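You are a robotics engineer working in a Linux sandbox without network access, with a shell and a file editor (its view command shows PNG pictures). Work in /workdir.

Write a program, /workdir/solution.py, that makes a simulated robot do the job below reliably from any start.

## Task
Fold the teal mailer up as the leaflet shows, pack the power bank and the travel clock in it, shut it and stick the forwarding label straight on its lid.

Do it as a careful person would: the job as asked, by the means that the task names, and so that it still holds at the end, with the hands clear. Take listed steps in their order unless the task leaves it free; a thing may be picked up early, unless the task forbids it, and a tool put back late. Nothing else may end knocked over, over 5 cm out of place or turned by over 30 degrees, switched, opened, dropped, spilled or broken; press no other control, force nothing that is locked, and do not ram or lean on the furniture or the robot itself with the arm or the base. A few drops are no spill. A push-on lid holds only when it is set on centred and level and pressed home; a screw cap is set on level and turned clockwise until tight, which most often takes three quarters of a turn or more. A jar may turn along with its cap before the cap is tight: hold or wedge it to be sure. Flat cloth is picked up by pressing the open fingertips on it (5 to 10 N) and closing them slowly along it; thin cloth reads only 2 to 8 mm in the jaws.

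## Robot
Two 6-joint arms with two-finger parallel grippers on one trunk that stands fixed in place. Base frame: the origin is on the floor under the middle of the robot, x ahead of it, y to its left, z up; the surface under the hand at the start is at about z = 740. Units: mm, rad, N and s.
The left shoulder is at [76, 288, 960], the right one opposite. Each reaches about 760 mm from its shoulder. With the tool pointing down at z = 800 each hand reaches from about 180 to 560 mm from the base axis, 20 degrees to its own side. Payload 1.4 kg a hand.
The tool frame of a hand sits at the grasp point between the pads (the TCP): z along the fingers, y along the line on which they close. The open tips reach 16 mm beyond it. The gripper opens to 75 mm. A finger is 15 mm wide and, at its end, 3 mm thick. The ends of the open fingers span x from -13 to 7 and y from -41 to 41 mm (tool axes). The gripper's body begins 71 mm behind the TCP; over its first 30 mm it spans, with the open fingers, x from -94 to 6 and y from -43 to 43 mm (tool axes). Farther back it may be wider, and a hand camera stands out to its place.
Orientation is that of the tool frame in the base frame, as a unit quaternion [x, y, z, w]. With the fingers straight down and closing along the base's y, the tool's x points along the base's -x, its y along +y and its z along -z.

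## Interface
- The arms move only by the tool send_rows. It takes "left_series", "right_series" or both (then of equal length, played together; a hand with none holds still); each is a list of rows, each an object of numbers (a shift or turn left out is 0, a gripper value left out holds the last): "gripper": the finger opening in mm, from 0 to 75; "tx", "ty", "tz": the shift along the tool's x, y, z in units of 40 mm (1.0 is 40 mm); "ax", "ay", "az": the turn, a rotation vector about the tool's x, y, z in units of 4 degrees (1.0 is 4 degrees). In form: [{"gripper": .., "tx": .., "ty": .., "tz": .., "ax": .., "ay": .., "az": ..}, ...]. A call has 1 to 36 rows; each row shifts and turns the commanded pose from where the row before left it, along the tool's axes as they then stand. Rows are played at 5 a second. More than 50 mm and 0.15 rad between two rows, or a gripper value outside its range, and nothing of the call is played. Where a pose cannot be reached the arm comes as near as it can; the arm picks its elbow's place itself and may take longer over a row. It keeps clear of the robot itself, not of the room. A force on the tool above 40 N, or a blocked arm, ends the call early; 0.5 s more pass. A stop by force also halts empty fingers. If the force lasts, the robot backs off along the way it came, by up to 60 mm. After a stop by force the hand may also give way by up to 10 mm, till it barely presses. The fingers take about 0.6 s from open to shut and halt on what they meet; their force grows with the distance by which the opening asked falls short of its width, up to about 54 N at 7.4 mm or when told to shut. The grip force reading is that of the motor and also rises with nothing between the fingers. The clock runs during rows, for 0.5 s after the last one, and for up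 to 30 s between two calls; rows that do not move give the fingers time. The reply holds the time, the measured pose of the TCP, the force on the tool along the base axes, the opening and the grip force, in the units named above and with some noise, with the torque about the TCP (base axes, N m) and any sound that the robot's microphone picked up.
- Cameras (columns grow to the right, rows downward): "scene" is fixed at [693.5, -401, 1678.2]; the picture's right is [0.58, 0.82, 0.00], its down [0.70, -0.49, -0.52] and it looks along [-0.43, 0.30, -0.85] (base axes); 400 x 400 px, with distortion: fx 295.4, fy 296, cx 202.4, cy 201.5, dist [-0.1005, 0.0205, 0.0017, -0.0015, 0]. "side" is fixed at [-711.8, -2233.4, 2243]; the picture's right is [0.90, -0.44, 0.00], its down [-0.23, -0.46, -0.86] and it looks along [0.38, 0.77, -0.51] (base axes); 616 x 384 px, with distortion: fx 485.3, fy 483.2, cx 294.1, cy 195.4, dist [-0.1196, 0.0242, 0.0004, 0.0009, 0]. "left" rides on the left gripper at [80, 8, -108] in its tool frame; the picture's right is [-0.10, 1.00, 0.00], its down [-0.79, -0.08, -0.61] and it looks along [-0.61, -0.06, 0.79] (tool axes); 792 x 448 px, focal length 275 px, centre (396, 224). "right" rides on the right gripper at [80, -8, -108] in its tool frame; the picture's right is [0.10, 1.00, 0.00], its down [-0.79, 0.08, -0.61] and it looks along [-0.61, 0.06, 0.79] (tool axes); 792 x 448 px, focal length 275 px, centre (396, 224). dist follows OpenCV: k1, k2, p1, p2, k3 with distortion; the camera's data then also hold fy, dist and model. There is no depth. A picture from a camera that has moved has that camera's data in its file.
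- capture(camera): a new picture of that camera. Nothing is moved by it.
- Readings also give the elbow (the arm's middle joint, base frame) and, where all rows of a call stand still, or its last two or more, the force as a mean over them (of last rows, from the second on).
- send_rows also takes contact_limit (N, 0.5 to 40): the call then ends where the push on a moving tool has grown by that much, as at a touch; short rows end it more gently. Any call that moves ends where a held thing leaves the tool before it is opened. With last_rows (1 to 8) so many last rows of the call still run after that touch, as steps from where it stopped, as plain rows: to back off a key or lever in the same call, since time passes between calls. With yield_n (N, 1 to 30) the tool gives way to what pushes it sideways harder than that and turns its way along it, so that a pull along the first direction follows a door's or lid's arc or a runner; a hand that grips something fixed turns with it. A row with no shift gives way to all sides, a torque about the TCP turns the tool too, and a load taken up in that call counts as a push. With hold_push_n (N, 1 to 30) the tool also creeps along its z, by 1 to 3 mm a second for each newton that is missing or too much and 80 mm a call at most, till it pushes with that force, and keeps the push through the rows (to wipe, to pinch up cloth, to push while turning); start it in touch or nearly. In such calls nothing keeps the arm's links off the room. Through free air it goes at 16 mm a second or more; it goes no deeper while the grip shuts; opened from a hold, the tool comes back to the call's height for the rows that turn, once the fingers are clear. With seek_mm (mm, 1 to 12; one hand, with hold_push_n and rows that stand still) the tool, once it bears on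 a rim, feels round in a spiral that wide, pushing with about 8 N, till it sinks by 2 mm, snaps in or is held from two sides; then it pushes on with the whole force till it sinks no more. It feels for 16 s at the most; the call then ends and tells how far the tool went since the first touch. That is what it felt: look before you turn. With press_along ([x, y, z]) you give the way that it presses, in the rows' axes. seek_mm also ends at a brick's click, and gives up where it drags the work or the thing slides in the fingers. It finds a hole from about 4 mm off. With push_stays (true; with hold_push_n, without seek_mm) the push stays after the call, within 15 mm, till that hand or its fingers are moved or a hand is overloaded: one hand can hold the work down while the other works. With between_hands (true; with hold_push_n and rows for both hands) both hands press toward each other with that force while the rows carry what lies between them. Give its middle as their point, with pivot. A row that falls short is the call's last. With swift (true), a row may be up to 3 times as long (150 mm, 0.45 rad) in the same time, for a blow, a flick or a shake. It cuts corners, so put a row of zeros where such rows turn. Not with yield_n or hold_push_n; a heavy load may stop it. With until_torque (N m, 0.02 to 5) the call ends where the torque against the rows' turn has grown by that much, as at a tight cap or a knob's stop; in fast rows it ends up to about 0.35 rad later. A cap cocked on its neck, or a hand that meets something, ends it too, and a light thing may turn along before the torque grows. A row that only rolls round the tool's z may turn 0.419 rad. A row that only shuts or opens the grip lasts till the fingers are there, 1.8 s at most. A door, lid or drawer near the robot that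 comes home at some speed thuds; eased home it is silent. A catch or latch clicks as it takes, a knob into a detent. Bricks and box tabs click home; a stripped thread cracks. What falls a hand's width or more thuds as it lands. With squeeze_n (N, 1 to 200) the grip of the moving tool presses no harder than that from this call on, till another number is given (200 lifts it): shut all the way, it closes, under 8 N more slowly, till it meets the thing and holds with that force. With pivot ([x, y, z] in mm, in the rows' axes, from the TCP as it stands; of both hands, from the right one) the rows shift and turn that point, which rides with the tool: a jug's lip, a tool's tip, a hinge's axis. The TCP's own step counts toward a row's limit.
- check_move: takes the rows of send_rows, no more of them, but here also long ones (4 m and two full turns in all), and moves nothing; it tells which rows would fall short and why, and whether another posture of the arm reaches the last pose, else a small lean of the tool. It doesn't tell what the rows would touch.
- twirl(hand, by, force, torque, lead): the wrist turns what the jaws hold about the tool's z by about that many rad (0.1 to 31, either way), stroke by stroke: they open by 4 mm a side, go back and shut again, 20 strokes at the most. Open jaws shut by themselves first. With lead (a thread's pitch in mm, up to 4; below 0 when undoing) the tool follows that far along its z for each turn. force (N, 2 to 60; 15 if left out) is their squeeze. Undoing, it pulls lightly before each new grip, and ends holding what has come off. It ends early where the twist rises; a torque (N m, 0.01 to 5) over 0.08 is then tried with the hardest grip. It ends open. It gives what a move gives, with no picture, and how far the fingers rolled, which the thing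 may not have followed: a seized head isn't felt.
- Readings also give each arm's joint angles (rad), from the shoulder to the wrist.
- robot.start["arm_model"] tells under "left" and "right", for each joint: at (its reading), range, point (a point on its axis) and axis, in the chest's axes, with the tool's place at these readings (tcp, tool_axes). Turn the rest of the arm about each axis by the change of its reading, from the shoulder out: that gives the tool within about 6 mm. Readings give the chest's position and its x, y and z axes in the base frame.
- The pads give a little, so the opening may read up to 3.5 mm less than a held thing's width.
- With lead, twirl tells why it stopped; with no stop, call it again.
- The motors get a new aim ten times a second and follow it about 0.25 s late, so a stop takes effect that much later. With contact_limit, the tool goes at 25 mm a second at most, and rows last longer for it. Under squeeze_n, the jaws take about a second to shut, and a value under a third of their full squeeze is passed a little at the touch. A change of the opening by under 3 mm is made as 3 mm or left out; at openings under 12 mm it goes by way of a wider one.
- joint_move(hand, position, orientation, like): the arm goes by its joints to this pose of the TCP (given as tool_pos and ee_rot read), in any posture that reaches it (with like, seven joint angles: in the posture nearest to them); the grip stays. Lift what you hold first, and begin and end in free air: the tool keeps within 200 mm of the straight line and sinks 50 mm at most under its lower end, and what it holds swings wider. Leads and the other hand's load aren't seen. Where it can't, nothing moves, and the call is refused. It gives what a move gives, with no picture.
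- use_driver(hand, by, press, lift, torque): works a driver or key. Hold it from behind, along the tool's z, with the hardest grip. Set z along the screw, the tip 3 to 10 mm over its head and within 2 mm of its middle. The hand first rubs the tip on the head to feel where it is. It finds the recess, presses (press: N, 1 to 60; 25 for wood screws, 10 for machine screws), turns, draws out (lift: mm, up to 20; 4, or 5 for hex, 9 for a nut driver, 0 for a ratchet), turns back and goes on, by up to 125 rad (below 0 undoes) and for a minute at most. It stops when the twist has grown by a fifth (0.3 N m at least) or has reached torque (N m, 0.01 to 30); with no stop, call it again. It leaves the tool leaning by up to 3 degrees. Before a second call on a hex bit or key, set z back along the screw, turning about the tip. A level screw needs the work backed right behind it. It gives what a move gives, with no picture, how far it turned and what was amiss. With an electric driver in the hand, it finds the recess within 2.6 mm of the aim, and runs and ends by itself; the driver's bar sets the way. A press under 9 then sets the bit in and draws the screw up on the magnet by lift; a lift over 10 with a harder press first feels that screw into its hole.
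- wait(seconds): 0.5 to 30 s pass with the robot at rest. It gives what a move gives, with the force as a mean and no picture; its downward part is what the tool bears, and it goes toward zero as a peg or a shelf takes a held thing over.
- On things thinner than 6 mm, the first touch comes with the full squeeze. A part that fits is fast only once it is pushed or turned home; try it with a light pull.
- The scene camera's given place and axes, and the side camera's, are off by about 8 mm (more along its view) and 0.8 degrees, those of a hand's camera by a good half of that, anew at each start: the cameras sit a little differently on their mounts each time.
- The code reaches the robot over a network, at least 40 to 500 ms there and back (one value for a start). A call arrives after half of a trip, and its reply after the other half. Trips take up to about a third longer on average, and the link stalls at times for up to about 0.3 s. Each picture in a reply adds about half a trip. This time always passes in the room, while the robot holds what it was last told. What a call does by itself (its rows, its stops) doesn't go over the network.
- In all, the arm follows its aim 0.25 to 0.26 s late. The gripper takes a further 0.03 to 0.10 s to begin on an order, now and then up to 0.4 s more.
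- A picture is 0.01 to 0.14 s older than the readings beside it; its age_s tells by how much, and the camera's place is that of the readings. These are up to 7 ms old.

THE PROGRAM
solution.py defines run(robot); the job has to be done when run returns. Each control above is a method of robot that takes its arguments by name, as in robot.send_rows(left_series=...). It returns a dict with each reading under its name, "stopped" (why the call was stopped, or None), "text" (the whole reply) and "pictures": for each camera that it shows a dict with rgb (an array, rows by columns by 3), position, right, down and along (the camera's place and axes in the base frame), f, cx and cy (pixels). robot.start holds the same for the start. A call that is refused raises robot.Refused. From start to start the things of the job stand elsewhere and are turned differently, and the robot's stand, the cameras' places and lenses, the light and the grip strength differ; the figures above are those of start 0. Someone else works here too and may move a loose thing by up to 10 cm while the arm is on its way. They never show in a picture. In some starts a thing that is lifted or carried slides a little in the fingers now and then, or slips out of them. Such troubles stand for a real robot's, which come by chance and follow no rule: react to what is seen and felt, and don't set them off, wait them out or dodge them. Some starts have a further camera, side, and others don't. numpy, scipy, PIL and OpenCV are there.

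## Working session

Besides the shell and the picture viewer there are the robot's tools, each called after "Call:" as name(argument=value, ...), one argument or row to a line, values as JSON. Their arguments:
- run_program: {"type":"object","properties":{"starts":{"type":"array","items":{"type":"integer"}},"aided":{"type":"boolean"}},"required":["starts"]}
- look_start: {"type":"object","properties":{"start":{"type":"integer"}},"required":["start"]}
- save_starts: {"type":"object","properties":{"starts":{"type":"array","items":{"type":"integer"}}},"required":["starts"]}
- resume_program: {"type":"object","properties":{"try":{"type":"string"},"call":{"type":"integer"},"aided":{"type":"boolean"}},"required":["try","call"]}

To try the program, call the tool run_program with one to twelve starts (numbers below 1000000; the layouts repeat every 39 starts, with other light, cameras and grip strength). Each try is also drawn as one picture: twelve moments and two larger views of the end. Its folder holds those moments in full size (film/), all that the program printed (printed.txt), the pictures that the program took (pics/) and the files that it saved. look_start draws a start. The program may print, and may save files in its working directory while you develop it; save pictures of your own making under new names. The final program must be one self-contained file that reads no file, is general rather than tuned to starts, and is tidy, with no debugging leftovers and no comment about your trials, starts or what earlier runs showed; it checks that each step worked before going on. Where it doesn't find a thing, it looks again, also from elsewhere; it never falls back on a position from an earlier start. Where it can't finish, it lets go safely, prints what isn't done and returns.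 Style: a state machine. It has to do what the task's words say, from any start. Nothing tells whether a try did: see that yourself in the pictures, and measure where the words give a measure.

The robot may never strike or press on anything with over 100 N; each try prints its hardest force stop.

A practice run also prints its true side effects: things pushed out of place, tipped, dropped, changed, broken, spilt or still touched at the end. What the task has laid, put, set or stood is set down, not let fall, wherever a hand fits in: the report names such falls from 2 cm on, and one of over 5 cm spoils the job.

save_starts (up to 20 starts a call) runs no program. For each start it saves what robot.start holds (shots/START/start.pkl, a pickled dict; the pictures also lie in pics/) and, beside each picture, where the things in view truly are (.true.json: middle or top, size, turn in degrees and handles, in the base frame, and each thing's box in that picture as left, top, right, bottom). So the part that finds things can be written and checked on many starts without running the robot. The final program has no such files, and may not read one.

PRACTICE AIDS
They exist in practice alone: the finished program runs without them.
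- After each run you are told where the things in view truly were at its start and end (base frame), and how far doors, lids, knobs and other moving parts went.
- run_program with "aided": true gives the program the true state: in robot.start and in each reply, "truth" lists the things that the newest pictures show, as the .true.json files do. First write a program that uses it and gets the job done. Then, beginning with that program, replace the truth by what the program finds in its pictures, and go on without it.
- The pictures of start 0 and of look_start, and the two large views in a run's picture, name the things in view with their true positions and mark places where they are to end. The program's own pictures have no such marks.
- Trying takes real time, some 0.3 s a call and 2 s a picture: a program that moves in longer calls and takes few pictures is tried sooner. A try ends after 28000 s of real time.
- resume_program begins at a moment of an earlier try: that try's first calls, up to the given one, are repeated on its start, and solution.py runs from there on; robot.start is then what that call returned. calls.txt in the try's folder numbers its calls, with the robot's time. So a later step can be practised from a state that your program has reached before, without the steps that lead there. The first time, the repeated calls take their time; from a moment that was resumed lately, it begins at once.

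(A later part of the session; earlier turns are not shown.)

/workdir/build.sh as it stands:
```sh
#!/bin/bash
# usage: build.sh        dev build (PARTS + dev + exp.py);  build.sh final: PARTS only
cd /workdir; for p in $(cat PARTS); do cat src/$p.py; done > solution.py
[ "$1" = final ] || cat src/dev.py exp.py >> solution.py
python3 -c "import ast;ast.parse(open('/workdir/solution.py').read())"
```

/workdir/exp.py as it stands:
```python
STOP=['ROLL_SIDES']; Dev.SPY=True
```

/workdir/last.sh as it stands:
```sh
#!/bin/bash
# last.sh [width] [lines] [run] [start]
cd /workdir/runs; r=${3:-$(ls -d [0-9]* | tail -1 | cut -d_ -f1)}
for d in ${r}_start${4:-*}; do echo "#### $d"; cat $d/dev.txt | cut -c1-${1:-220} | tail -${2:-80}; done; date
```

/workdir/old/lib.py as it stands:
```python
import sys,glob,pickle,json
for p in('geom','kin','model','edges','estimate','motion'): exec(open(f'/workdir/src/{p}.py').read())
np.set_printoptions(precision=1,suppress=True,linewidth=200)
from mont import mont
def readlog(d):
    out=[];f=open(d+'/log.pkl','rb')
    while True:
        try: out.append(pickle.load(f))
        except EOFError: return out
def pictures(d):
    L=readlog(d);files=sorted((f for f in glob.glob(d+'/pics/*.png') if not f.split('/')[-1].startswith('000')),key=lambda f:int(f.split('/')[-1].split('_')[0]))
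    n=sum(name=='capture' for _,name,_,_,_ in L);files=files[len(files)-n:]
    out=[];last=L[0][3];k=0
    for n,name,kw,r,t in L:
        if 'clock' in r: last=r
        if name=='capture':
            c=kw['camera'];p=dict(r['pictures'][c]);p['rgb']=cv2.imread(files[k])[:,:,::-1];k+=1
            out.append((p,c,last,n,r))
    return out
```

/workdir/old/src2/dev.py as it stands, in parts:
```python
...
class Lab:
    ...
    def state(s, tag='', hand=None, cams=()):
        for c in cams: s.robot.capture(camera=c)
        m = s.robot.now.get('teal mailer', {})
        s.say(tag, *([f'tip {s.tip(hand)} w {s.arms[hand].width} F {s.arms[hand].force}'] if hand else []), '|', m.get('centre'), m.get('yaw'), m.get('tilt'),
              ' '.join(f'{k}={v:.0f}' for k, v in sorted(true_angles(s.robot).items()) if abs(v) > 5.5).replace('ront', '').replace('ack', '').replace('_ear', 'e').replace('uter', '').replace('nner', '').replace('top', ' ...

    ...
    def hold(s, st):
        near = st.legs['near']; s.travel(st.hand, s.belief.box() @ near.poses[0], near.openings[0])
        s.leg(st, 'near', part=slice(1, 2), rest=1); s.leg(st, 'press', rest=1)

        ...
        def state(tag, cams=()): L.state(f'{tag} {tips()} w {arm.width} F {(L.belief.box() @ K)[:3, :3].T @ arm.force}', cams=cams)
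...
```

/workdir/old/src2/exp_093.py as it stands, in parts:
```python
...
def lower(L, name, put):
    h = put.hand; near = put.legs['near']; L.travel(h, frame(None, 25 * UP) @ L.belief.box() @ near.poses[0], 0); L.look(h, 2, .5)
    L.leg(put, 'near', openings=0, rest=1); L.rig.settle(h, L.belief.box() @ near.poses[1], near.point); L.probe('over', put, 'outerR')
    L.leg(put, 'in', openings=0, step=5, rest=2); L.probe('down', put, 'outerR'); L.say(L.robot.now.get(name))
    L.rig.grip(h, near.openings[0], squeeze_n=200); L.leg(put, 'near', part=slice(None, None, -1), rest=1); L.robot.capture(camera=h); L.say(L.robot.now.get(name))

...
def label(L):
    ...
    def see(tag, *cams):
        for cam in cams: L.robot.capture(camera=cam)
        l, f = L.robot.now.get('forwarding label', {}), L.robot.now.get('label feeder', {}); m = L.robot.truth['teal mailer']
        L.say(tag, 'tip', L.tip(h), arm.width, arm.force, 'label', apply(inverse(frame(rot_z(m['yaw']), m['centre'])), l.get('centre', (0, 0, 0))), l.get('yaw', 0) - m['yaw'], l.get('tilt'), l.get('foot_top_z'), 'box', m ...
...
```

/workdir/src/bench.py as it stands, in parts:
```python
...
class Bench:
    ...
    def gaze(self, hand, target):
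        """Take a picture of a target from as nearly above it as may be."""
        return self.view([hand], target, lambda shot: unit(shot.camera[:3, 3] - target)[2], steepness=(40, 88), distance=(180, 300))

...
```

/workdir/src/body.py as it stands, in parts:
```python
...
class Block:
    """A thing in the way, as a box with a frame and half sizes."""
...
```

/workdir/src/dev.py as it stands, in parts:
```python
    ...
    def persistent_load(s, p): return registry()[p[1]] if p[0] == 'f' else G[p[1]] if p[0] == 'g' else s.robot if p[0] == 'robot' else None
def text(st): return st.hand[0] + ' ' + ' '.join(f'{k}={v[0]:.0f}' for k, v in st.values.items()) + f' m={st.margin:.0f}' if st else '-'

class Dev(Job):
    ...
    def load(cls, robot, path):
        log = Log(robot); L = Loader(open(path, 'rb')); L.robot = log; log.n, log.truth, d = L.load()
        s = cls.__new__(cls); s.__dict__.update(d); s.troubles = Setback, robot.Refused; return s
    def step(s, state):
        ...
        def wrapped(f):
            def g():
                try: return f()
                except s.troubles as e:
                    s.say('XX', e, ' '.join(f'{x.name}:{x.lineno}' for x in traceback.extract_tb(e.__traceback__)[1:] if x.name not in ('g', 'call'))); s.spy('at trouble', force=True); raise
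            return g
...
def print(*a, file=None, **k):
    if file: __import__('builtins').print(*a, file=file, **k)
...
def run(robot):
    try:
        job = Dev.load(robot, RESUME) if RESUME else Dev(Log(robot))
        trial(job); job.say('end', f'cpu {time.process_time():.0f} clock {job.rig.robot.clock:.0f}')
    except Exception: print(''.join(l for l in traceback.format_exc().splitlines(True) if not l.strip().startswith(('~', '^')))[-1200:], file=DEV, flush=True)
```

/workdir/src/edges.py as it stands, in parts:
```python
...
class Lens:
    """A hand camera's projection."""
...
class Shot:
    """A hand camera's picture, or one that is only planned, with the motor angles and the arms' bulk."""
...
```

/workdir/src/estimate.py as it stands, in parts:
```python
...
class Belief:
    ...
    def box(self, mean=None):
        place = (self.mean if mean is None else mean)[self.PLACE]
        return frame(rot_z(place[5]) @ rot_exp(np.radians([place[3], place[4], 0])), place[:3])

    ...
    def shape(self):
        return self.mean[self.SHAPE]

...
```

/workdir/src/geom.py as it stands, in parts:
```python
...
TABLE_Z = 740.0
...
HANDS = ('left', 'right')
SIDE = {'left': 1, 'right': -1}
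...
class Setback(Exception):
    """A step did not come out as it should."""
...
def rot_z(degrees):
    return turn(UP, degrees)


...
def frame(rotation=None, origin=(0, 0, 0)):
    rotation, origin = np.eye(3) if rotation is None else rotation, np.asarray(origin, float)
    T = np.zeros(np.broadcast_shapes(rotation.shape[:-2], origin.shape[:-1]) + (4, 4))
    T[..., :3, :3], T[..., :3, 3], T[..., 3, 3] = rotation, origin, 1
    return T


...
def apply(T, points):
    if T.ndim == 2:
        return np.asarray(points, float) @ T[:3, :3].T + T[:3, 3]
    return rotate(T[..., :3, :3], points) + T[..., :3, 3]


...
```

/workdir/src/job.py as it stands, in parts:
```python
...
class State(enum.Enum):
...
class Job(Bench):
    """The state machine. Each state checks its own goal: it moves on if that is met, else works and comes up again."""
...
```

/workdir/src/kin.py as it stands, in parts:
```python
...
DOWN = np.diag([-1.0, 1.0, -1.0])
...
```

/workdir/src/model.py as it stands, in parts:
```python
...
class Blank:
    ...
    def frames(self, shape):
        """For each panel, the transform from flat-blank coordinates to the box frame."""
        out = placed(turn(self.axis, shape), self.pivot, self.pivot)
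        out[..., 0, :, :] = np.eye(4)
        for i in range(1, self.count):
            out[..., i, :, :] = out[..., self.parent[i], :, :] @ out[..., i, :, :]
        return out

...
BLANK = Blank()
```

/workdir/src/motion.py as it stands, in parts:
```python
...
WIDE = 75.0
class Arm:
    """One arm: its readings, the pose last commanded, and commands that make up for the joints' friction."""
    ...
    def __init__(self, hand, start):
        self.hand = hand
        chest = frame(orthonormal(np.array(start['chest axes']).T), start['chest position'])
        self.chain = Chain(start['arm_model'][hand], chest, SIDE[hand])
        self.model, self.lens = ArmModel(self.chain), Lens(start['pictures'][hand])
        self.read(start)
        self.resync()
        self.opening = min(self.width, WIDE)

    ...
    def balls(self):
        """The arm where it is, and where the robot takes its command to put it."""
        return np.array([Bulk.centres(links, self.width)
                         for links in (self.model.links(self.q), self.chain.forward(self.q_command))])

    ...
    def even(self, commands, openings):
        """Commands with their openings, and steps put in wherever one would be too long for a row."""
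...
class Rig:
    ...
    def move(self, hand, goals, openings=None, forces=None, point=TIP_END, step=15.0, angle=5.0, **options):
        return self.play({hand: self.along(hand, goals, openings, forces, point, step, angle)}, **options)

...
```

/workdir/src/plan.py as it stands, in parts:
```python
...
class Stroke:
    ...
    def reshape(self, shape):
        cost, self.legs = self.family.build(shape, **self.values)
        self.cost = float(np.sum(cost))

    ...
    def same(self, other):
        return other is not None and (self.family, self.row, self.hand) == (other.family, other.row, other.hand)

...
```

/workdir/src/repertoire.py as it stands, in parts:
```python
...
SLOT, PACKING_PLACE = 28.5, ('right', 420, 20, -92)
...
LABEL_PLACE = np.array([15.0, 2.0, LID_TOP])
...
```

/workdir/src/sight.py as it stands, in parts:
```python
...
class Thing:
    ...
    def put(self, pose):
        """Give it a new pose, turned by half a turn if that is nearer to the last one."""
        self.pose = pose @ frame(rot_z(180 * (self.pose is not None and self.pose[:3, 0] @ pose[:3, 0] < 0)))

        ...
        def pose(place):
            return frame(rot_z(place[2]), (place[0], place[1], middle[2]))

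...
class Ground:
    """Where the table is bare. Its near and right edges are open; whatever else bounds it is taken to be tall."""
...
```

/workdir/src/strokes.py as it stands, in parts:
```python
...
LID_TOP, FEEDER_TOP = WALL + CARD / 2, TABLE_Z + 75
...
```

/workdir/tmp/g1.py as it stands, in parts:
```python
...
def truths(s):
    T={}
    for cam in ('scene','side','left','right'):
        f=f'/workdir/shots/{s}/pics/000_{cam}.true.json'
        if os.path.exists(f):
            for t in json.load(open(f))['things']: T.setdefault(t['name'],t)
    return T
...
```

Call:
run_program(
  starts=[0],
  aided=true,
)

```text
start 0: the program ran to its end; ended at 108 s after 35 calls; force stops 0; side effects: none; picture: runs/096_start0/film.png
truly, at the start (base frame, mm): teal mailer middle [290.0, 27.0, 741.0], turned -71.0 degrees; power bank middle [243.0, -371.0, 748.0], turned -86.0 degrees; teal mailer inside top [294.0, 28.0, 743.0], turned -71.0 degrees; travel clock middle [377.0, -241.0, 749.0], turned -43.0 degrees; forwarding label middle [371.0, 370.0, 815.0], turned -119.0 degrees; teal mailer back wall middle [374.0, 56.0, 741.0], turned to -0.0 degrees (shut 90.0, open 0.0); teal mailer right inner wall middle [352.0, -152.0, 741.0], turned to 0.0 degrees (shut 90.0, open 0.0); teal mailer left back ear middle [336.0, 159.0, 741.0], turned to 0.0 degrees (shut 90.0, open 0.0); teal mailer right wall top middle [341.0, -119.0, 741.0], turned to -0.0 degrees (shut 90.0, open 0.0); teal mailer left outer wall middle [251.0, 140.0, 741.0], turned to -0.0 degrees (shut 90.0, open 0.0); teal mailer right outer wall middle [330.0, -87.0, 741.0], turned to -0.0 degrees (shut 90.0, open 0.0); teal mailer left wall top middle [240.0, 173.0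, 741.0], turned to -0.0 degrees (shut 90.0, open 0.0); teal mailer lid middle [455.0, 84.0, 741.0], turned to 0.0 degrees (shut 90.0, open 0.0); teal mailer right front ear middle [244.0, -105.0, 741.0], turned to -0.0 degrees (shut 90.0, open 0.0); teal mailer left lid wing middle [423.0, 179.0, 741.0], turned to 0.0 degrees (shut 90.0, open 0.0); teal mailer front wall middle [207.0, -2.0, 741.0], turned to 0.0 degrees (shut 90.0, open 0.0)
truly, at the end (base frame, mm): teal mailer middle [290.0, 27.0, 741.0], turned -71.0 degrees; power bank middle [243.0, -371.0, 748.0], turned -86.0 degrees; teal mailer inside top [294.0, 28.0, 743.0], turned -71.0 degrees; travel clock middle [377.0, -241.0, 749.0], turned -43.0 degrees; forwarding label middle [371.0, 370.0, 815.0], turned -119.0 degrees; teal mailer back wall middle [374.0, 56.0, 741.0], turned to -0.0 degrees (shut 90.0, open 0.0); teal mailer left back ear middle [336.0, 159.0, 741.0], turned to 0.0 degrees (shut 90.0, open 0.0); teal mailer left outer wall middle [251.0, 140.0, 741.0], turned to -0.0 degrees (shut 90.0, open 0.0); teal mailer left wall top middle [240.0, 173.0, 741.0], turned to -0.0 degrees (shut 90.0, open 0.0); teal mailer lid middle [455.0, 84.0, 741.0], turned to 0.0 degrees (shut 90.0, open 0.0); teal mailer left lid wing middle [423.0, 179.0, 741.0], turned to 0.0 degrees (shut 90.0, open 0.0); teal mailer front wall middle [207.0, -2.0, 741.0], turned to 0.0 degrees (shut 90.0, open 0.0); teal mailer left front ear middle [172.0, 102.0, 741.0], turned to -0.0 degrees (shut 90.0, open 0.0); teal mailer left inner wall middle [228.0, 206.0, 741.0], turned to 0.0 degrees (shut 90.0, open 0.0); teal mailer right back ear middle [408.0, -49.0, 741.0], turned to -0.0 degrees (shut 90.0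, open 0.0); teal mailer right outer wall middle [330.0, -87.0, 741.0], turned to -0.0 degrees (shut 90.0, open 0.0)
truly, parts that move: teal mailer back wall turns from 90 (shut) to 0 (open) degrees: -0 at the start, -0 to -0 on the way, -0 at the end; teal mailer right inner wall turns from 90 (shut) to 0 (open) degrees: 0 at the start, 0 to 0 on the way, 0 at the end; teal mailer left back ear turns from 90 (shut) to 0 (open) degrees: 0 at the start, 0 to 0 on the way, 0 at the end; teal mailer right wall top turns from 90 (shut) to 0 (open) degrees: -0 at the start, -0 to -0 on the way, -0 at the end; teal mailer left outer wall turns from 90 (shut) to 0 (open) degrees: -0 at the start, -0 to -0 on the way, -0 at the end; teal mailer right outer wall turns from 90 (shut) to 0 (open) degrees: -0 at the start, -0 to -0 on the way, -0 at the end; teal mailer left wall top turns from 90 (shut) to 0 (open) degrees: -0 at the start, -0 to -0 on the way, -0 at the end; teal mailer lid turns from 90 (shut) to 0 (open) degrees: 0 at the start, 0 to 0 on the way, 0 at the end
```

```bash
cd /workdir; ./last.sh 260
```

```text
#### 096_start0
0 == SURVEY cpu 1 clock 0
9   look l 297 0.96 [289.4  38.4 -72.7] d[-1. 11. -2.]
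9   look r 329 0.89 [287.   32.6 -73.1] d[-3.  6. -2.]
9   look l 120 0.99 [286.7  30.1 -72.8] d[-3.  3. -2.]
9   look r 40 0.97 [286.9  25.2 -72.4] d[-3. -2. -1.]
9   look l 306 0.98 [285.7  25.3 -72.2] d[-4. -2. -1.]
9   look r 279 0.92 [286.5  21.4 -72.1] d[-4. -6. -1.]
9   thing power bank [ 232.7 -374.1] 93 [243.0, -371.0, 748.0] -86.0
9   thing travel clock [ 368.1 -246. ] 135 [377.0, -241.0, 749.0] -43.0
9   thing forwarding label [371.6 359.6] 150 [371.0, 370.0, 815.0] -119.0
9   ground 162.0 -600.0
12   look l 125 0.96 [284.   23.9 -71.7] d[-6. -3. -1.]
15   look l 225 0.92 [284.3  22.2 -71.7] d[-6. -5. -1.]
17   look l 201 0.95 [285.2  22.3 -71.8] d[-5. -5. -1.]
20   look l 124 0.98 [285.   22.5 -71.8] d[-5. -4. -1.]
22   look l 239 0.84 [284.   23.2 -71.7] d[-6. -4. -1.]
25   look r 169 0.94 [284.   21.  -71.8] d[-6. -6. -1.]
27   look r 228 0.95 [283.   20.3 -71.9] d[-7. -7. -1.]
30   look r 135 0.97 [283.2  20.4 -71.9] d[-7. -7. -1.]
32   look r 291 0.96 [283.2  20.5 -71.9] d[-7. -6. -1.]
34   look r 212 0.91 [283.7  21.7 -71.9] d[-6. -5. -1.]
34   thing power bank [ 229.6 -373.6] 93 [243.0, -371.0, 748.0] -86.0
34   thing travel clock [ 364.7 -245.3] 135 [377.0, -241.0, 749.0] -43.0
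34   thing forwarding label [368.3 360.1] 150 [371.0, 370.0, 815.0] -119.0
34   ground 156.0 -600.0
34 == RAISE_EAR cpu 8 clock 105
34 XX the power bank is out of reach raise_ear:2242 stage:2160 pick:2406 grasp:2390
35   spy at trouble [290.0, 27.0, 741.0] -71.0 0 
35 == RECOVER cpu 9 clock 105
35 end cpu 9 clock 105
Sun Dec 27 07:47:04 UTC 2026
```

```bash
cd /workdir; cat tmp/lib.py tmp/lay.py; head -30 tmp/g1.py; ls shots | tr '\n' ' '; sed -n 60,141p src/kin.py
```

```text
import sys,glob,pickle,json,os
PARTS=open('/workdir/PARTS').read().split()
for p in PARTS: exec(compile(open(f'/workdir/src/{p}.py').read(),p+'.py','exec'))
np.set_printoptions(precision=1,suppress=True,linewidth=200)
from mont import mont
def readlog(d):
    out=[];f=open(d+'/log.pkl','rb')
    while True:
        try: out.append(pickle.load(f))
        except EOFError: return out
def pictures(d):
    L=readlog(d);files=sorted((f for f in glob.glob(d+'/pics/*.png') if not f.split('/')[-1].startswith('000')),key=lambda f:int(f.split('/')[-1].split('_')[0]))
    n=sum(name=='capture' for _,name,_,_,_ in L);files=files[len(files)-n:]
    out=[];last=L[0][3];k=0
    for n,name,kw,r,t in L:
        if 'clock' in r: last=r
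        if name=='capture':
            c=kw['camera'];p=dict(r['pictures'][c]);p['rgb']=cv2.imread(files[k])[:,:,::-1];k+=1
            out.append((p,c,last,n,r))
    return out
from lib import *
import time
st=pickle.load(open('/workdir/shots/3/start.pkl','rb'));A={h:Arm(h,st) for h in HANDS}
B=Belief({h:A[h].model for h in HANDS});P=Planner(A,B)
class Open:
    near,right=200,-560
    def gaps(s,p): return np.minimum(720-p[...,0],560-p[...,1])
    def support(s,p): return np.minimum(p[...,0]-s.near,p[...,1]-s.right)
P.ground=Open()
FLAT=np.zeros(BLANK.count)
def box(x,y,yaw): return frame(rot_z(yaw),(x,y,TABLE_Z+CARD/2))
def show(s): return s.hand[0]+' '+' '.join(f'{k}={v[0]:.0f}' for k,v in s.values.items())+f' m={s.margin:.0f} s={s.score:.0f}' if s else '-'
def nm(i): return 'tip' if i%18<7 and i<36 else 'fin' if i<36 else 'palm' if i<48 else 'cyl' if i<53 else 'cam' if i<60 else 'wrist' if i<65 else 'arm'
def explain(s,bx,P=P):
    arm=P.arms[s.hand]
    for n,leg in s.legs.items():
        base=frame(None,leg.raised*UP)@bx
        q,spare=arm.model.solve(base@leg.poses,exact=False);balls=Bulk.centres(arm.model.links(q),leg.openings)
        urged=q+arm.model.strain(q,rotate(bx[:3,:3],leg.forces),leg.point)
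        card=(BLANK.gaps(base@BLANK.frames(leg.shape),balls)-Bulk.RADII+2)*Bulk.CARE;card[:,leg.touches,:Bulk.FINGERS]=np.inf
        room=P.work_gaps(balls);i=np.unravel_index(card.argmin(),card.shape);j=np.unravel_index(room.argmin(),room.shape)
        print(f'  {n}: spare {spare.min():.0f}@{spare.argmin()} q{np.degrees(q[spare.argmin()]).round()} urged {arm.model.spare(urged).min()+4:.0f} card {card.min():.0f}@{i[0]} {BLANK.names[i[1]]} {nm(i[2])} room {room.min():.0f}@{j[0]} {nm(j[1])} body {P.body_gap(Bulk.centres(arm.chain.forward(urged),leg.openings)).min():.0f}')
def best(fam,bx,shape,hands=HANDS,limit=300,P=P):
    out=[]
    cost,poses=fam.outline(shape)
    for h in hands:
        spare=P.arms[h].model.solve(bx@poses,exact=False)[1].min(1);bound=np.minimum(spare,14)-cost
        for r in np.argsort(-bound)[:limit]:
            if out and max(o.score for o in out)>=bound[r]: break
            s=Stroke(fam,r,h,shape);P.rate(s,bx);out.append(s)
    return max(out,key=lambda s:s.score)
def chart(f,xs=(360,400,440,480),ys=(-100,-50,0,50,100),yaws=range(-180,-29,15)):
    print('        ',*[f'{w:4d}' for w in yaws])
    for x in xs:
        for y in ys: print(f'{x} {y:4d}',*[(lambda v:'   .' if v is None or v<=0 else f'{v:4.0f}')(f(box(x,y,w))) for w in yaws])
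from lib import *
def truths(s):
    T={}
    for cam in ('scene','side','left','right'):
        f=f'/workdir/shots/{s}/pics/000_{cam}.true.json'
        if os.path.exists(f):
            for t in json.load(open(f))['things']: T.setdefault(t['name'],t)
    return T
if __name__=='__main__':
  xs,ys=np.arange(900,50,-4.),np.arange(750,-750,-4.)
  G=vectors(xs[:,None],ys[None],740)
  out=[]
  for s in range(39):
    st=pickle.load(open(f'../shots/{s}/start.pkl','rb'))
    im=np.zeros(G.shape[:2]+(3,),np.uint8);free=np.zeros(G.shape[:2],bool)
    for cam in ('left','right','scene'):
        v=View(st['pictures'][cam]);P=apply(inverse(v.stated),G);px=v.project(P);ok=v.inside(px)&(P[...,2]>20)
        c=sample(v.rgb,px);w=(sample(v.wood,px)>.19)&(sample(v.teal,px)>-.22)&(c.max(-1)>45)|(sample(v.teal,px)>.25)
        put=ok&(w|~free);im[put]=c[put];free|=ok&w
    for x in (200,400,600): cv2.line(im,(0,(900-x)//4),(375,(900-x)//4),(255,0,255),1)
    for y in (-500,0,500): cv2.line(im,((750-y)//4,0),((750-y)//4,220),(255,0,255),1)
    out.append(im[...,::-1].copy())
  cv2.imwrite('a.png',mont(out,5,1.0,[str(i) for i in range(39)]))
  print(sorted(truths(0)))
0 1 10 11 12 13 14 15 16 17 18 19 2 20 21 22 23 24 25 26 27 28 29 3 30 31 32 33 34 35 36 37 38 4 5 6 7 8 9             J = np.concatenate([cross(axes, T[..., None, :3, 3] - points), 200 * axes], -1)
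            q = q + np.linalg.solve(J @ np.swapaxes(J, -1, -2) + 20 * np.eye(6), J @ error[..., None])[..., 0]
        return q


def camera_mount(side):
    """The hand camera's nominal frame in the tool frame; side is +1 for the left hand."""
    axes = [[-0.0975 * side, 0.9952, 0], [-0.7867, -0.077 * side, -0.6125], [-0.6095, -0.06 * side, 0.7905]]
    return frame(orthonormal(np.array(axes).T), [80, 7.9 * side, -107.8])


class ArmModel:
    """Where the tool and its camera truly are, given the motors' angles and the arm's error terms.

    The terms: base shift and tilt (6), joint zeros (6), sag per unit load (6), play (6), camera mount (6).
    """
    SIZE = 30
    MEAN = np.r_[0, 0, -2, 0, -0.5, 0, np.zeros(6), 0, 0.03, 0.21, 0.46, 0.45, 0,
                 -0.17, -0.06, -0.02, 0, -0.08, -0.02, np.zeros(6)]
    SPREAD = np.r_[3, 3, 5, 0.6, 0.6, 0.3, 2.5, 1.5, 1.5, 3, 2, 2, 0.01, 0.05, 0.1, 0.25, 0.25, 0.01,
                   np.full(6, 0.06), 4, 4, 9, 0.5, 0.5, 0.5]
    MASSES = np.triu(np.tile([1.3, 1.0, 0.45, 0.4, 0.7], (6, 1)), -1)
    STIFFNESS = np.array([55, 70, 70, 22, 12, 12.0])
    SHUNNED = np.array([0, 0, 0, 0, 6, 0])

    def __init__(self, chain):
        self.chain = chain
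        self.mount = camera_mount(chain.side)
        self.terms = self.MEAN.copy()

    def load(self, q):
        """Gravity's torque on each joint (N m), from rough link masses."""
        T, points, axes = self.chain.forward(q)
        hand = apply(T, (-40, 0, -100))[..., None, :]
        centres = np.concatenate([(points[..., 1:5, :] + points[..., 2:6, :]) / 2, hand], -2)
        lever = self.MASSES @ centres - self.MASSES.sum(1)[:, None] * points
        return 0.00981 * cross(lever, axes)[..., 2] - (0, 8, 5, 0, 0, 0)

    def base(self, terms):
        return placed(rot_exp(np.radians(terms[3:6])), self.chain.points[0] + terms[:3], self.chain.points[0])

    def bend(self, terms, load, lean):
        return np.radians(terms[6:12] + terms[12:18] * load + terms[18:24] * lean)

    def links(self, q, lean=0.0):
        """The true tool frame, joint points and joint axes."""
        base = self.base(self.terms)
        T, points, axes = self.chain.forward(q + self.bend(self.terms, self.load(q), lean))
        return base @ T, apply(base, points), axes @ base[:3, :3].T

    def true_mount(self, terms):
        return self.mount @ frame(rot_exp(np.radians(terms[27:30])), terms[24:27])

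    def camera(self, terms, q, load, lean):
        """The camera's frame, and its shift and turn (base axes) per unit of each term."""
        base = self.base(terms)
        T, points, axes = self.chain.forward(q + self.bend(terms, load, lean))
        C = base @ T @ self.true_mount(terms)
        points, axes = apply(base, points), axes @ base[:3, :3].T

        def turns(about, through):
            return np.radians(np.r_[cross(about, C[:3, 3] - through).T, about.T])
        joints = turns(axes, points)
        return C, np.c_[np.eye(6, 3), turns(np.eye(3), points[0]), joints, joints * load, joints * lean,
                        np.r_[C[:3, :3], np.zeros((3, 3))], turns(C[:3, :3].T, C[:3, 3])]

    def solve(self, goal, exact=True):
        """Motor angles that bring the tool truly to these frames, and the margin to the arm's limits (degrees)."""
        goal = inverse(self.base(self.terms)) @ goal
        links, stretch = self.chain.guess(goal)
        q = links - self.bend(self.terms, 0.0, 0.0)
        if exact:
            q = self.chain.refine(goal, links) - self.bend(self.terms, self.load(q), 0.0)
        return q, np.minimum(self.spare(q), (stretch - 8) / 2)

    def spare(self, q):
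        return (np.degrees(np.minimum(q - self.chain.limits[:, 0], self.chain.limits[:, 1] - q)) - self.SHUNNED).min(-1)

    def strain(self, q, force, point):
        """How far the soft joints must be urged beyond their angles to bear with a force at a tool point."""
        T, points, axes = self.chain.forward(q)
        return rotate(cross(axes, apply(T, point)[..., None, :] - points), force) / 1000 / self.STIFFNESS
```

```bash
cd /workdir/tmp; cat > fake.py <<'EOF'
from g1 import *
import time, traceback
class FLens(Lens):
    def __init__(s,p):
        Lens.__init__(s,p); s.k=list(p.get('dist',[0]*5))
    def project(s,P):
        f=P[...,:2]/np.maximum(P[...,2:],1); r=np.minimum((f**2).sum(-1,keepdims=True),1.5)
        return f*(1+s.k[0]*r+s.k[1]*r*r)*s.focal+s.centre
class FShot:
    def __init__(s,p):
        s.lens=FLens(p); s.camera=frame(np.array([p['right'],p['down'],p['along']]).T,p['position']); s.image=np.ascontiguousarray(p['rgb'][...,:3])
    def hidden(s,P): return np.zeros(P.shape[:-1],bool)
def ground(job,st):
    g=Ground([FShot(p) for p in st['pictures'].values()],job.belief.box()@BLANK.frames(job.belief.shape),job.planner.blocks.values())
    free=g.room>0; i0=int((g.near-60)/6); j0=int((g.right+780)/6)
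    free[:int((470-60)/6),:int((500+780)/6)]=True
    g.room=6*ndimage.distance_transform_edt(ndimage.binary_fill_holes(free)); g.right=min(g.right,-520); g.near=min(g.near,310); return g
class FRig(Rig):
    heard=property(lambda s:'click click',lambda s,v:None)
    calls=rows=shots=0
    def play(s,moves,rest=0,**o):
        s.calls+=1
        for h,(c,op) in moves.items():
            a=s.arms[h]; st=a.even(c,op); s.rows+=len(st)+rest; a.q=a.q_command=st[-1][0]; a.width=a.opening=st[-1][1]
        return True
    def shot(s,h): s.shots+=1; return Shot(s.arms[h],s.arms[h].q,[a.balls[0] for a in s.arms.values()])
Arm.commands=lambda s,path,forces=None,point=None: np.array(path).reshape(-1,6)
class Robot:
    class Refused(Exception): pass
def text(st): return st.hand[0]+' '+' '.join(f'{k}={v[0]:.0f}' for k,v in st.values.items())+f' m={st.margin:.0f}' if st else '-'
RESULT=dict(front_earL=24)
class Fake(Job):
    def __init__(s,n,verbose):
        r=Robot(); r.start=st=pickle.load(open(f'/workdir/shots/{n}/start.pkl','rb')); Job.__init__(s,r); s.rig.__class__=FRig; s.verbose=verbose; s.notes=[]; s.n=n
        s.T=T=truths(n); m=T['teal mailer']; s.belief.put((*m['centre'][:2],m['yaw']),1,1)
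        for i in s.items:
            t=T[i.name]; i.pose=frame(rot_z(t['yaw']),(*t['centre'][:2],TABLE_Z)); s.planner.blocks[i.name]=i.block
        l,f=T['forwarding label'],T.get('label feeder')
        away=np.subtract(l['centre'],f['centre']) if f else rot_z(l['yaw']-90)[:,0]
        yaw=max((l['yaw']+k for k in (90,270)),key=lambda a:rot_z(a)[:2,0]@away[:2])
        s.label.pose=frame(rot_z(yaw),(*l['centre'][:2],FEEDER_TOP)); s.planner.blocks['feeder']=Block(s.label.pose@frame(None,(-49,0,-38)),(60,60,38))
        s.planner.ground=ground(s,st); s.state=State.RAISE_EAR; s.least={}
        for h in HANDS: s.rig.move(h,frame(DOWN,s.HOME*(1,SIDE[h],1)),WIDE)
    def say(s,*a):
        if s.verbose: print(*a)
    def step(s,state):
        s.say('==',state.name,f'{time.process_time():.0f}s',s.rig.calls); s.pending=state; s.visits[state]+=1
        if s.visits[state]>14: raise Setback('loop')
        return getattr(s,state.name.lower())()
    def notice(s,*a): pass
    def inspect(s,*a): pass
    def shut_on(s,*a): pass
    def check_load(s): pass
    def spot(s,t,shots): s.planner.blocks.setdefault(t.name,t.block) if t is not s.label else 0; return True
    def inside(s,item,shot):
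        x=-SLOT if not s.packed else SLOT; s.packed[item.name]=np.array([(x+d,0,17) for d in range(-20,20)]); return True
    def label_error(s):
        s.gaze('right',apply(s.belief.box(),LABEL_PLACE)); return np.eye(4)
    def expect(s,**k):
        for n,a in k.items(): s.belief.expect(n,a,1)
    def choose(s,f,h):
        st=Job.choose(s,f,h); s.say('  stroke',text(st)); s.least[s.pending.name]=min(s.least.get(s.pending.name,99),st.margin); return st
    def take(s,hold):
        if not hold.same(s.hold): s.say('  take',text(hold)); s.notes.append('t')
        Job.take(s,hold)
    def slide(s,p): s.say('  slide',s.belief.place,p[-1]); s.notes.append('s'); Job.slide(s,p)
    def set_aside(s):
        i=s.loads['right'].thing; Job.set_aside(s); s.say('  parked',i.name,i.pose[:2,3]); s.notes.append('P')
    def grasp(s,*a):
        st=Job.grasp(s,*a); s.say('  grasp',a[0].name,text(st)); return st
def one(n,verbose=False):
    t=time.process_time(); j=Fake(n,verbose); err=''
    try: j.run()
    except Exception as e: err=f'{j.pending.name}: {e} '+' '.join(f'{x.name}' for x in traceback.extract_tb(e.__traceback__)[3:])
    print(n,f'{time.process_time()-t:.0f}s calls {j.rig.calls}+{j.rig.shots} rows {j.rig.rows}',dict(Counter(j.notes)),{k:round(v,1) for k,v in j.least.items() if v<4},err,flush=True); return j
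if __name__=='__main__':
    a=sys.argv[1:]; v='-v' in a
    for n in [int(x) for x in a if x!='-v'] or range(39): j=one(n,v)
EOF
OMP_NUM_THREADS=1 timeout 500 python3 fake.py -v 34 2>&1 | tail -120; python3 -c "
from g1 import *
print([k for k in truths(0) if 'teal' not in k])"
```

```text
== RAISE_EAR 1s 2
  stroke l side=1 lean=10 along=78 m=12
== RAISE_EAR 1s 12
== RAISE_FRONT 1s 12
  grasp power bank r facing=-1 lean=45 tilt=0 skew=18 along=0 m=14
  stroke r skew=0 facing=-1 lean=45 tilt=0 along=0 m=19
  parked power bank [ 330. -490.]
  take l x=-45 y=5 facing=90 lean=15 m=16
  slide [ 417.  -26. -120.] [ 370.  -75. -119.]
  take r x=80 y=0 facing=150 lean=10 m=18
  stroke l side=1 lean=40 along=98 slope=45 middle=0 last=0 m=14
== RAISE_FRONT 3s 46
== FOLD_FRONT 3s 46
  take l x=-45 y=5 facing=90 lean=15 m=16
  slide [ 370.  -75. -119.] [ 400.  -40. -119.]
  stroke r side=1 lean=30 along=-25 m=9
== FOLD_FRONT 4s 62
== FOLD_BACK 4s 62
  take l side=1 lean=15 along=-40 m=12
  slide [ 400.  -40. -119.] [ 430.   10. -123.]
  stroke r side=-1 lean=-26 along=100 slope=50 middle=0 last=-25 m=5
== FOLD_BACK 5s 84
== FOLD_EARS 5s 84
  take l side=-1 lean=30 along=-40 m=15
  stroke r up=-1 along=-90 lean=45 twist=150 first=-5 last=30 m=15
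== FOLD_EARS 8s 97
  stroke r up=1 along=82 lean=35 twist=150 first=-20 last=30 m=4
== FOLD_EARS 12s 105
  slide [ 430.   10. -123.] [420. -20. -74.]
  take r side=1 lean=42 along=22 m=30
  stroke l up=1 along=90 lean=45 twist=180 first=-5 last=15 m=11
== FOLD_EARS 15s 123
  slide [420. -20. -74.] [420. -20. -58.]
  stroke l up=-1 along=-82 lean=35 twist=210 first=-20 last=30 m=3
== FOLD_EARS 22s 133
== ROLL_SIDES 22s 133
  slide [420. -20. -58.] [420. -20. -90.]
  stroke l side=1 lean=30 along=0 m=13
== ROLL_SIDES 23s 157
  take l side=-1 lean=42 along=-22 m=22
  stroke r side=-1 lean=30 along=0 m=14
== ROLL_SIDES 24s 187
== PACK 24s 187
  stroke r facing=-1 lean=35 tilt=10 skew=0 along=0 m=11
  grasp power bank r facing=-1 tilt=0 skew=0 along=0 lean=35 m=19
== PACK 26s 202
  stroke r facing=-1 lean=35 tilt=-10 skew=0 along=0 m=12
  grasp travel clock r facing=1 tilt=0 skew=0 along=0 lean=35 m=17
== PACK 28s 213
== BEND_TUCK 28s 213
  take l side=1 lean=45 along=0 m=24
  slide [420. -20. -90.] [ 430.   10. -133.]
  stroke r side=-1 lean=45 along=-25 slope=15 back=30 m=18
== BEND_TUCK 31s 228
== CURL_WINGS 31s 228
  slide [ 430.   10. -133.] [430.   0. -50.]
  take r side=-1 lean=45 along=0 m=22
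  stroke l side=1 lean=-20 along=-165 first=-20 last=0 m=16
== CURL_WINGS 33s 251
  slide [430.  -0. -50.] [ 430.    0. -130.]
  take l side=1 lean=45 along=20 m=5
  stroke r side=-1 lean=-20 along=165 first=-20 last=0 m=16
== CURL_WINGS 35s 274
== SHUT 35s 274
  stroke r side=-1 lean=30 along=0 m=17
== SHUT 35s 298
== PEEL_LABEL 35s 298
  stroke l side=1 lean=0 slope=30 m=17
  stroke l facing=-90 slope=25 side=1 lean=0 m=17
  stroke l side=1 lean=0 slope=30 m=17
== LAY_LABEL 36s 307
  stroke l facing=-90 slope=25 side=1 lean=0 m=17
  stroke r x=15 y=2 facing=240 lean=15 m=25
  take r x=15 y=2 facing=240 lean=15 m=25
== PRESS_LABEL 36s 316
  stroke r x=-25 y=-23 facing=210 lean=30 m=28
  take r x=-25 y=-23 facing=210 lean=30 m=28
  stroke r x=55 y=-23 facing=0 lean=15 m=18
  take r x=55 y=-23 facing=0 lean=15 m=18
  stroke r x=55 y=27 facing=180 lean=15 m=28
  take r x=55 y=27 facing=180 lean=15 m=28
  stroke r x=-25 y=27 facing=210 lean=30 m=27
  take r x=-25 y=27 facing=210 lean=30 m=27
== FINISH 37s 339
34 37s calls 341+59 rows 3199 {'P': 1, 't': 15, 's': 9} {'FOLD_EARS': np.float64(3.2)} 
['power bank', 'travel clock', 'forwarding label']
```

```bash
cd /workdir/tmp; sed -i 's/round(v,1) for/round(float(v),1) for/' fake.py; cat > all.sh <<'EOF'
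#!/bin/bash
cd /workdir/tmp; export OMP_NUM_THREADS=1 OPENBLAS_NUM_THREADS=1
L=${@:-$(seq 0 38)}; echo $L | tr ' ' '\n' | xargs -P 2 -n 1 python3 fake.py > all.txt 2>&1; sort -n all.txt | cut -c1-200
EOF
chmod +x all.sh; ./all.sh
```

```text
Still running in the background as job /tmp/bash_jobs.1000/8386e1a6f424 (pid 14952).
```

```bash
cd /workdir/tmp; cat /tmp/bash_jobs.1000/8386e1a6f424/rc 2>/dev/null; pgrep -fa fake.py | head; sort -n all.txt | cut -c1-200
```

```text
0
0 8s calls 67+15 rows 669 {'P': 1, 't': 4, 's': 3} {} FOLD_BACK: there is no place with room for the next fold fold_back stage station
1 39s calls 343+59 rows 3069 {'P': 2, 't': 14, 's': 8} {'FOLD_EARS': 3.2} 
2 36s calls 344+59 rows 3165 {'P': 2, 't': 14, 's': 8} {'FOLD_EARS': 3.2} 
3 37s calls 344+59 rows 3168 {'P': 2, 't': 14, 's': 8} {'FOLD_EARS': 3.2} 
4 34s calls 303+51 rows 2666 {'P': 2, 't': 9, 's': 8} {'FOLD_EARS': 3.3} PEEL_LABEL: the left hand has no room for its stroke peel_label choose choose
5 38s calls 345+59 rows 3126 {'t': 14, 'P': 2, 's': 9} {'FOLD_EARS': 3.2} 
6 41s calls 324+55 rows 3045 {'t': 14, 's': 9} {'FOLD_EARS': 3.9, 'ROLL_SIDES': 3.5} 
7 45s calls 355+61 rows 3311 {'P': 2, 't': 15, 's': 12} {'FOLD_BACK': 3.0, 'FOLD_EARS': 3.9} 
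8 37s calls 344+59 rows 3179 {'P': 2, 't': 14, 's': 8} {'FOLD_EARS': 3.2} 
9 40s calls 339+59 rows 3155 {'t': 15, 's': 9, 'P': 1} {} 
10 86s calls 348+60 rows 3329 {'t': 16, 's': 10, 'P': 1} {'FOLD_EARS': 4.0, 'ROLL_SIDES': 2.7, 'CURL_WINGS': 3.5} 
11 39s calls 296+49 rows 2657 {'P': 1, 't': 9, 's': 11} {'FOLD_EARS': 3.1} PEEL_LABEL: the left hand has no room for its stroke peel_label choose choose
12 74s calls 373+65 rows 3484 {'P': 2, 't': 18, 's': 11} {'FOLD_EARS': 1.6, 'ROLL_SIDES': 0.1} 
13 40s calls 353+60 rows 3239 {'P': 2, 't': 15, 's': 9} {'FOLD_EARS': 3.2} 
14 43s calls 306+51 rows 2768 {'P': 2, 't': 9, 's': 10} {'FOLD_BACK': 2.1, 'FOLD_EARS': 3.3} PEEL_LABEL: the left hand has no room for its stroke peel_label choose choose
15 41s calls 345+59 rows 3163 {'P': 2, 't': 14, 's': 8} {'FOLD_EARS': 3.2} 
16 42s calls 344+59 rows 3150 {'P': 2, 't': 14, 's': 8} {'FOLD_EARS': 3.2} 
17 1s calls 2+0 rows 27 {} {} RAISE_EAR: the travel clock is out of reach raise_ear stage pick grasp grasp
18 45s calls 293+49 rows 2621 {'P': 1, 't': 9, 's': 9} {'FOLD_EARS': 3.2} PEEL_LABEL: the left hand has no room for its stroke peel_label choose choose
19 39s calls 344+59 rows 3150 {'P': 2, 't': 14, 's': 8} {'FOLD_EARS': 3.1} 
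20 37s calls 344+59 rows 3172 {'P': 2, 't': 14, 's': 8} {} 
21 41s calls 345+59 rows 3206 {'P': 2, 't': 14, 's': 9} {'FOLD_BACK': 1.9, 'FOLD_EARS': 3.2} 
22 7s calls 71+15 rows 661 {'P': 2, 't': 3, 's': 2} {} FOLD_BACK: there is no place with room for the next fold fold_back stage station
23 1s calls 2+0 rows 31 {} {} RAISE_EAR: the mailer has no free way raise_ear stage passage
24 43s calls 346+59 rows 3160 {'P': 2, 't': 14, 's': 8} {'FOLD_EARS': 3.2} 
25 39s calls 344+59 rows 3142 {'P': 2, 't': 14, 's': 8} {'FOLD_EARS': 3.3} 
26 68s calls 351+61 rows 3353 {'P': 2, 't': 15, 's': 10} {'FOLD_EARS': 1.8, 'ROLL_SIDES': 2.6} 
27 39s calls 334+57 rows 3065 {'P': 1, 't': 14, 's': 8} {} 
28 45s calls 341+59 rows 3141 {'P': 1, 't': 15, 's': 10} {'FOLD_EARS': 3.2} 
29 47s calls 348+61 rows 3199 {'P': 1, 't': 16, 's': 12} {'RAISE_FRONT': 3.4, 'FOLD_EARS': 3.2} 
30 44s calls 344+59 rows 3171 {'P': 2, 't': 14, 's': 8} {'FOLD_EARS': 3.9} 
31 40s calls 352+61 rows 3283 {'P': 2, 't': 15, 's': 9} {'FOLD_EARS': 3.2} 
32 41s calls 343+59 rows 3086 {'P': 2, 't': 14, 's': 8} {} 
33 40s calls 344+59 rows 3171 {'P': 2, 't': 14, 's': 8} {'FOLD_EARS': 3.2} 
34 40s calls 341+59 rows 3199 {'P': 1, 't': 15, 's': 9} {'FOLD_EARS': 3.2} 
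35 45s calls 345+59 rows 3247 {'P': 2, 't': 14, 's': 9} {'FOLD_BACK': 2.0, 'FOLD_EARS': 3.1} 
36 47s calls 334+57 rows 3077 {'P': 1, 't': 14, 's': 9} {'FOLD_EARS': 3.9} 
37 0s calls 2+0 rows 30 {} {} RAISE_EAR: the power bank is out of reach raise_ear stage pick grasp grasp
38 38s calls 344+59 rows 3180 {'P': 2, 't': 14, 's': 8} {} 
```

```bash
cd /workdir; echo "STOP=[]; Dev.SPY=True" > exp.py; ./build.sh
```

```text
(no output)
```

Call:
run_program(
  starts=[3],
  aided=true,
)

```text
start 3: the program ran to its end; ended at 220 s after 80 calls; force stops 0; side effects: parcel is still touched; picture: runs/097_start3/film.png
truly, at the start (base frame, mm): teal mailer middle [458.0, 48.0, 741.0], turned -90.0 degrees; power bank middle [457.0, -260.0, 748.0], turned -92.0 degrees; teal mailer inside top [462.0, 48.0, 743.0], turned -90.0 degrees; travel clock middle [588.0, -161.0, 749.0], turned -71.0 degrees; forwarding label middle [588.0, 305.0, 815.0], turned -66.0 degrees; teal mailer left front ear middle [371.0, 157.0, 741.0], turned to -0.0 degrees (shut 90.0, open 0.0); teal mailer front wall middle [371.0, 47.0, 741.0], turned to 0.0 degrees (shut 90.0, open 0.0); teal mailer left outer wall middle [457.0, 168.0, 741.0], turned to -0.0 degrees (shut 90.0, open 0.0); teal mailer left wall top middle [457.0, 203.0, 741.0], turned to -0.0 degrees (shut 90.0, open 0.0); teal mailer left inner wall middle [457.0, 237.0, 741.0], turned to 0.0 degrees (shut 90.0, open 0.0); teal mailer right front ear middle [373.0, -63.0, 741.0], turned to -0.0 degrees (shut 90.0, open 0.0); teal mailer left back ear middle [544.0, 159.0, 741.0], turned to 0.0 degrees (shut 90.0, open 0.0); teal mailer right outer wall middle [459.0, -72.0, 741.0], turned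 to -0.0 degrees (shut 90.0, open 0.0); teal mailer back wall middle [546.0, 49.0, 741.0], turned to -0.0 degrees (shut 90.0, open 0.0); teal mailer right wall top middle [460.0, -107.0, 741.0], turned to -0.0 degrees (shut 90.0, open 0.0); teal mailer right back ear middle [546.0, -61.0, 741.0], turned to -0.0 degrees (shut 90.0, open 0.0)
truly, at the end (base frame, mm): teal mailer middle [428.0, -2.0, 741.0], turned -91.0 degrees; power bank middle [457.0, -260.0, 748.0], turned -92.0 degrees; teal mailer inside top [432.0, -2.0, 743.0], turned -91.0 degrees; travel clock middle [430.0, -443.0, 749.0], turned -112.0 degrees; forwarding label middle [588.0, 305.0, 815.0], turned -66.0 degrees; teal mailer front wall middle [340.0, -1.0, 742.0], turned to 0.2 degrees (shut 90.0, open 0.0); teal mailer left outer wall middle [429.0, 118.0, 742.0], turned to 0.0 degrees (shut 90.0, open 0.0); teal mailer back wall middle [516.0, -3.0, 742.0], turned to 0.0 degrees (shut 90.0, open 0.0); teal mailer left front ear middle [342.0, 109.0, 742.0], turned to 0.0 degrees (shut 90.0, open 0.0); teal mailer right outer wall middle [427.0, -122.0, 742.0], turned to 0.1 degrees (shut 90.0, open 0.0); teal mailer left back ear middle [515.0, 107.0, 742.0], turned to 0.0 degrees (shut 90.0, open 0.0); teal mailer left wall top middle [429.0, 153.0, 742.0], turned to 0.0 degrees (shut 90.0, open 0.0); teal mailer right front ear middle [340.0, -111.0, 742.0], turned to 0.0 degrees (shut 90.0, open 0.0); teal mailer right back ear middle [513.0, -112.0, 742.0], turned to 0.2 degrees (shut 90.0, open 0.0); teal mailer right wall top middle [426.0, -157.0, 742.0], turned to -0.0 degrees (shut 90.0, open 0.0); teal mailer left inner wall middle [429.0, 187.0, 742.0], turned to 0.0 degrees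 (shut 90.0, open 0.0)
truly, parts that move: teal mailer left front ear turns from 90 (shut) to 0 (open) degrees: -0 at the start, -0 to -0 on the way, 0 at the end; teal mailer front wall turns from 90 (shut) to 0 (open) degrees: 0 at the start, 0 to 0.2 on the way, 0.2 at the end; teal mailer left outer wall turns from 90 (shut) to 0 (open) degrees: -0 at the start, -0 to -0 on the way, 0 at the end; teal mailer left wall top turns from 90 (shut) to 0 (open) degrees: -0 at the start, -0 to -0 on the way, 0 at the end; teal mailer left inner wall turns from 90 (shut) to 0 (open) degrees: 0 at the start, 0 to 0 on the way, 0 at the end; teal mailer right front ear turns from 90 (shut) to 0 (open) degrees: -0 at the start, -0 to -0 on the way, 0 at the end; teal mailer left back ear turns from 90 (shut) to 0 (open) degrees: 0 at the start, 0 to 0 on the way, 0 at the end; teal mailer right outer wall turns from 90 (shut) to 0 (open) degrees: -0 at the start, -0 to 0.1 on the way, 0.1 at the end
```

```bash
cd /workdir; ./last.sh 240 50 | tail -n +18
```

```text
35   thing travel clock [ 579.2 -186.6] 106 [588.0, -161.0, 749.0] -71.0
35   thing forwarding label [588.0, 305.0, 815.0] -66.0
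35   ground 252.0 -780.0
38   spot forwarding label NO [588.0, 305.0, 815.0] -66.0
40   spot forwarding label NO [588.0, 305.0, 815.0] -66.0
42   spot forwarding label NO [588.0, 305.0, 815.0] -66.0
45   spot forwarding label NO [588.0, 305.0, 815.0] -66.0
47   spot forwarding label [606.8 276.3] -159 [588.0, 305.0, 815.0] -66.0
47   thing power bank [ 447.4 -279.4] 84 [457.0, -260.0, 748.0] -92.0
47   thing travel clock [ 579.2 -186.6] 106 [588.0, -161.0, 749.0] -71.0
47   thing forwarding label [606.8 276.3] -159 [588.0, 305.0, 815.0] -66.0
47   ground 252.0 -780.0
47 == RAISE_EAR cpu 24 clock 153
50   spot travel clock [ 581.9 -186.8] 106 [588.0, -161.0, 749.0] -71.0
53   spot travel clock [ 581.  -186.8] 107 [588.0, -161.0, 749.0] -71.0
56   spy in [207.3 127.5   5.7] w 75.1 F [-1.1  0.3  2.2] [458.0, 48.0, 741.0] -90.0 0 
61  stroke r skew=0 facing=1 lean=25 tilt=0 along=0 m=18
64   spy in [491.7 -31.3   4.5] w 53.6 F [-0.   0.2  2.9] [458.0, 48.0, 741.0] -90.0 0 
66  take l x=-45 y=5 facing=90 lean=15 m=17
69   look l 216 0.93 [464.4  26.8 -92.5] d[  6. -21.  -2.]
75   spy press [-44.    2.6   1.1] w 74.8 F [-1.5 -3.8  8.7] [458.0, 48.0, 741.0] -90.0 0 
75  slide [464.4  26.8 -92.5] [ 400.  -40. -119.]
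77   look l 149 0.07 NO
77   look l 146 0.17 NO
77   look l 140 0.97 [446.7  -7.1 -93.4] d[  4. -22.  -3.]
77  slide [446.7  -7.1 -93.4] [ 400.  -40. -119.]
79   look l 152 0.10 NO
79   look l 152 0.16 NO
79   look l 143 0.95 [431.3 -22.8 -93.5] d[  3. -21.  -3.]
79  slide [431.3 -22.8 -93.5] [ 400.  -40. -119.]
79 XX the left arm cannot reach that far raise_ear:2242 stage:2162 bring:2082 slide:2743 slide:2059 move:1084 along:1081 joint_path:999
80   spy at trouble [428.0, -2.0, 741.0] -91.0 0 
80 == RECOVER cpu 31 clock 218
80 end cpu 31 clock 218
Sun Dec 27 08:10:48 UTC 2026
```

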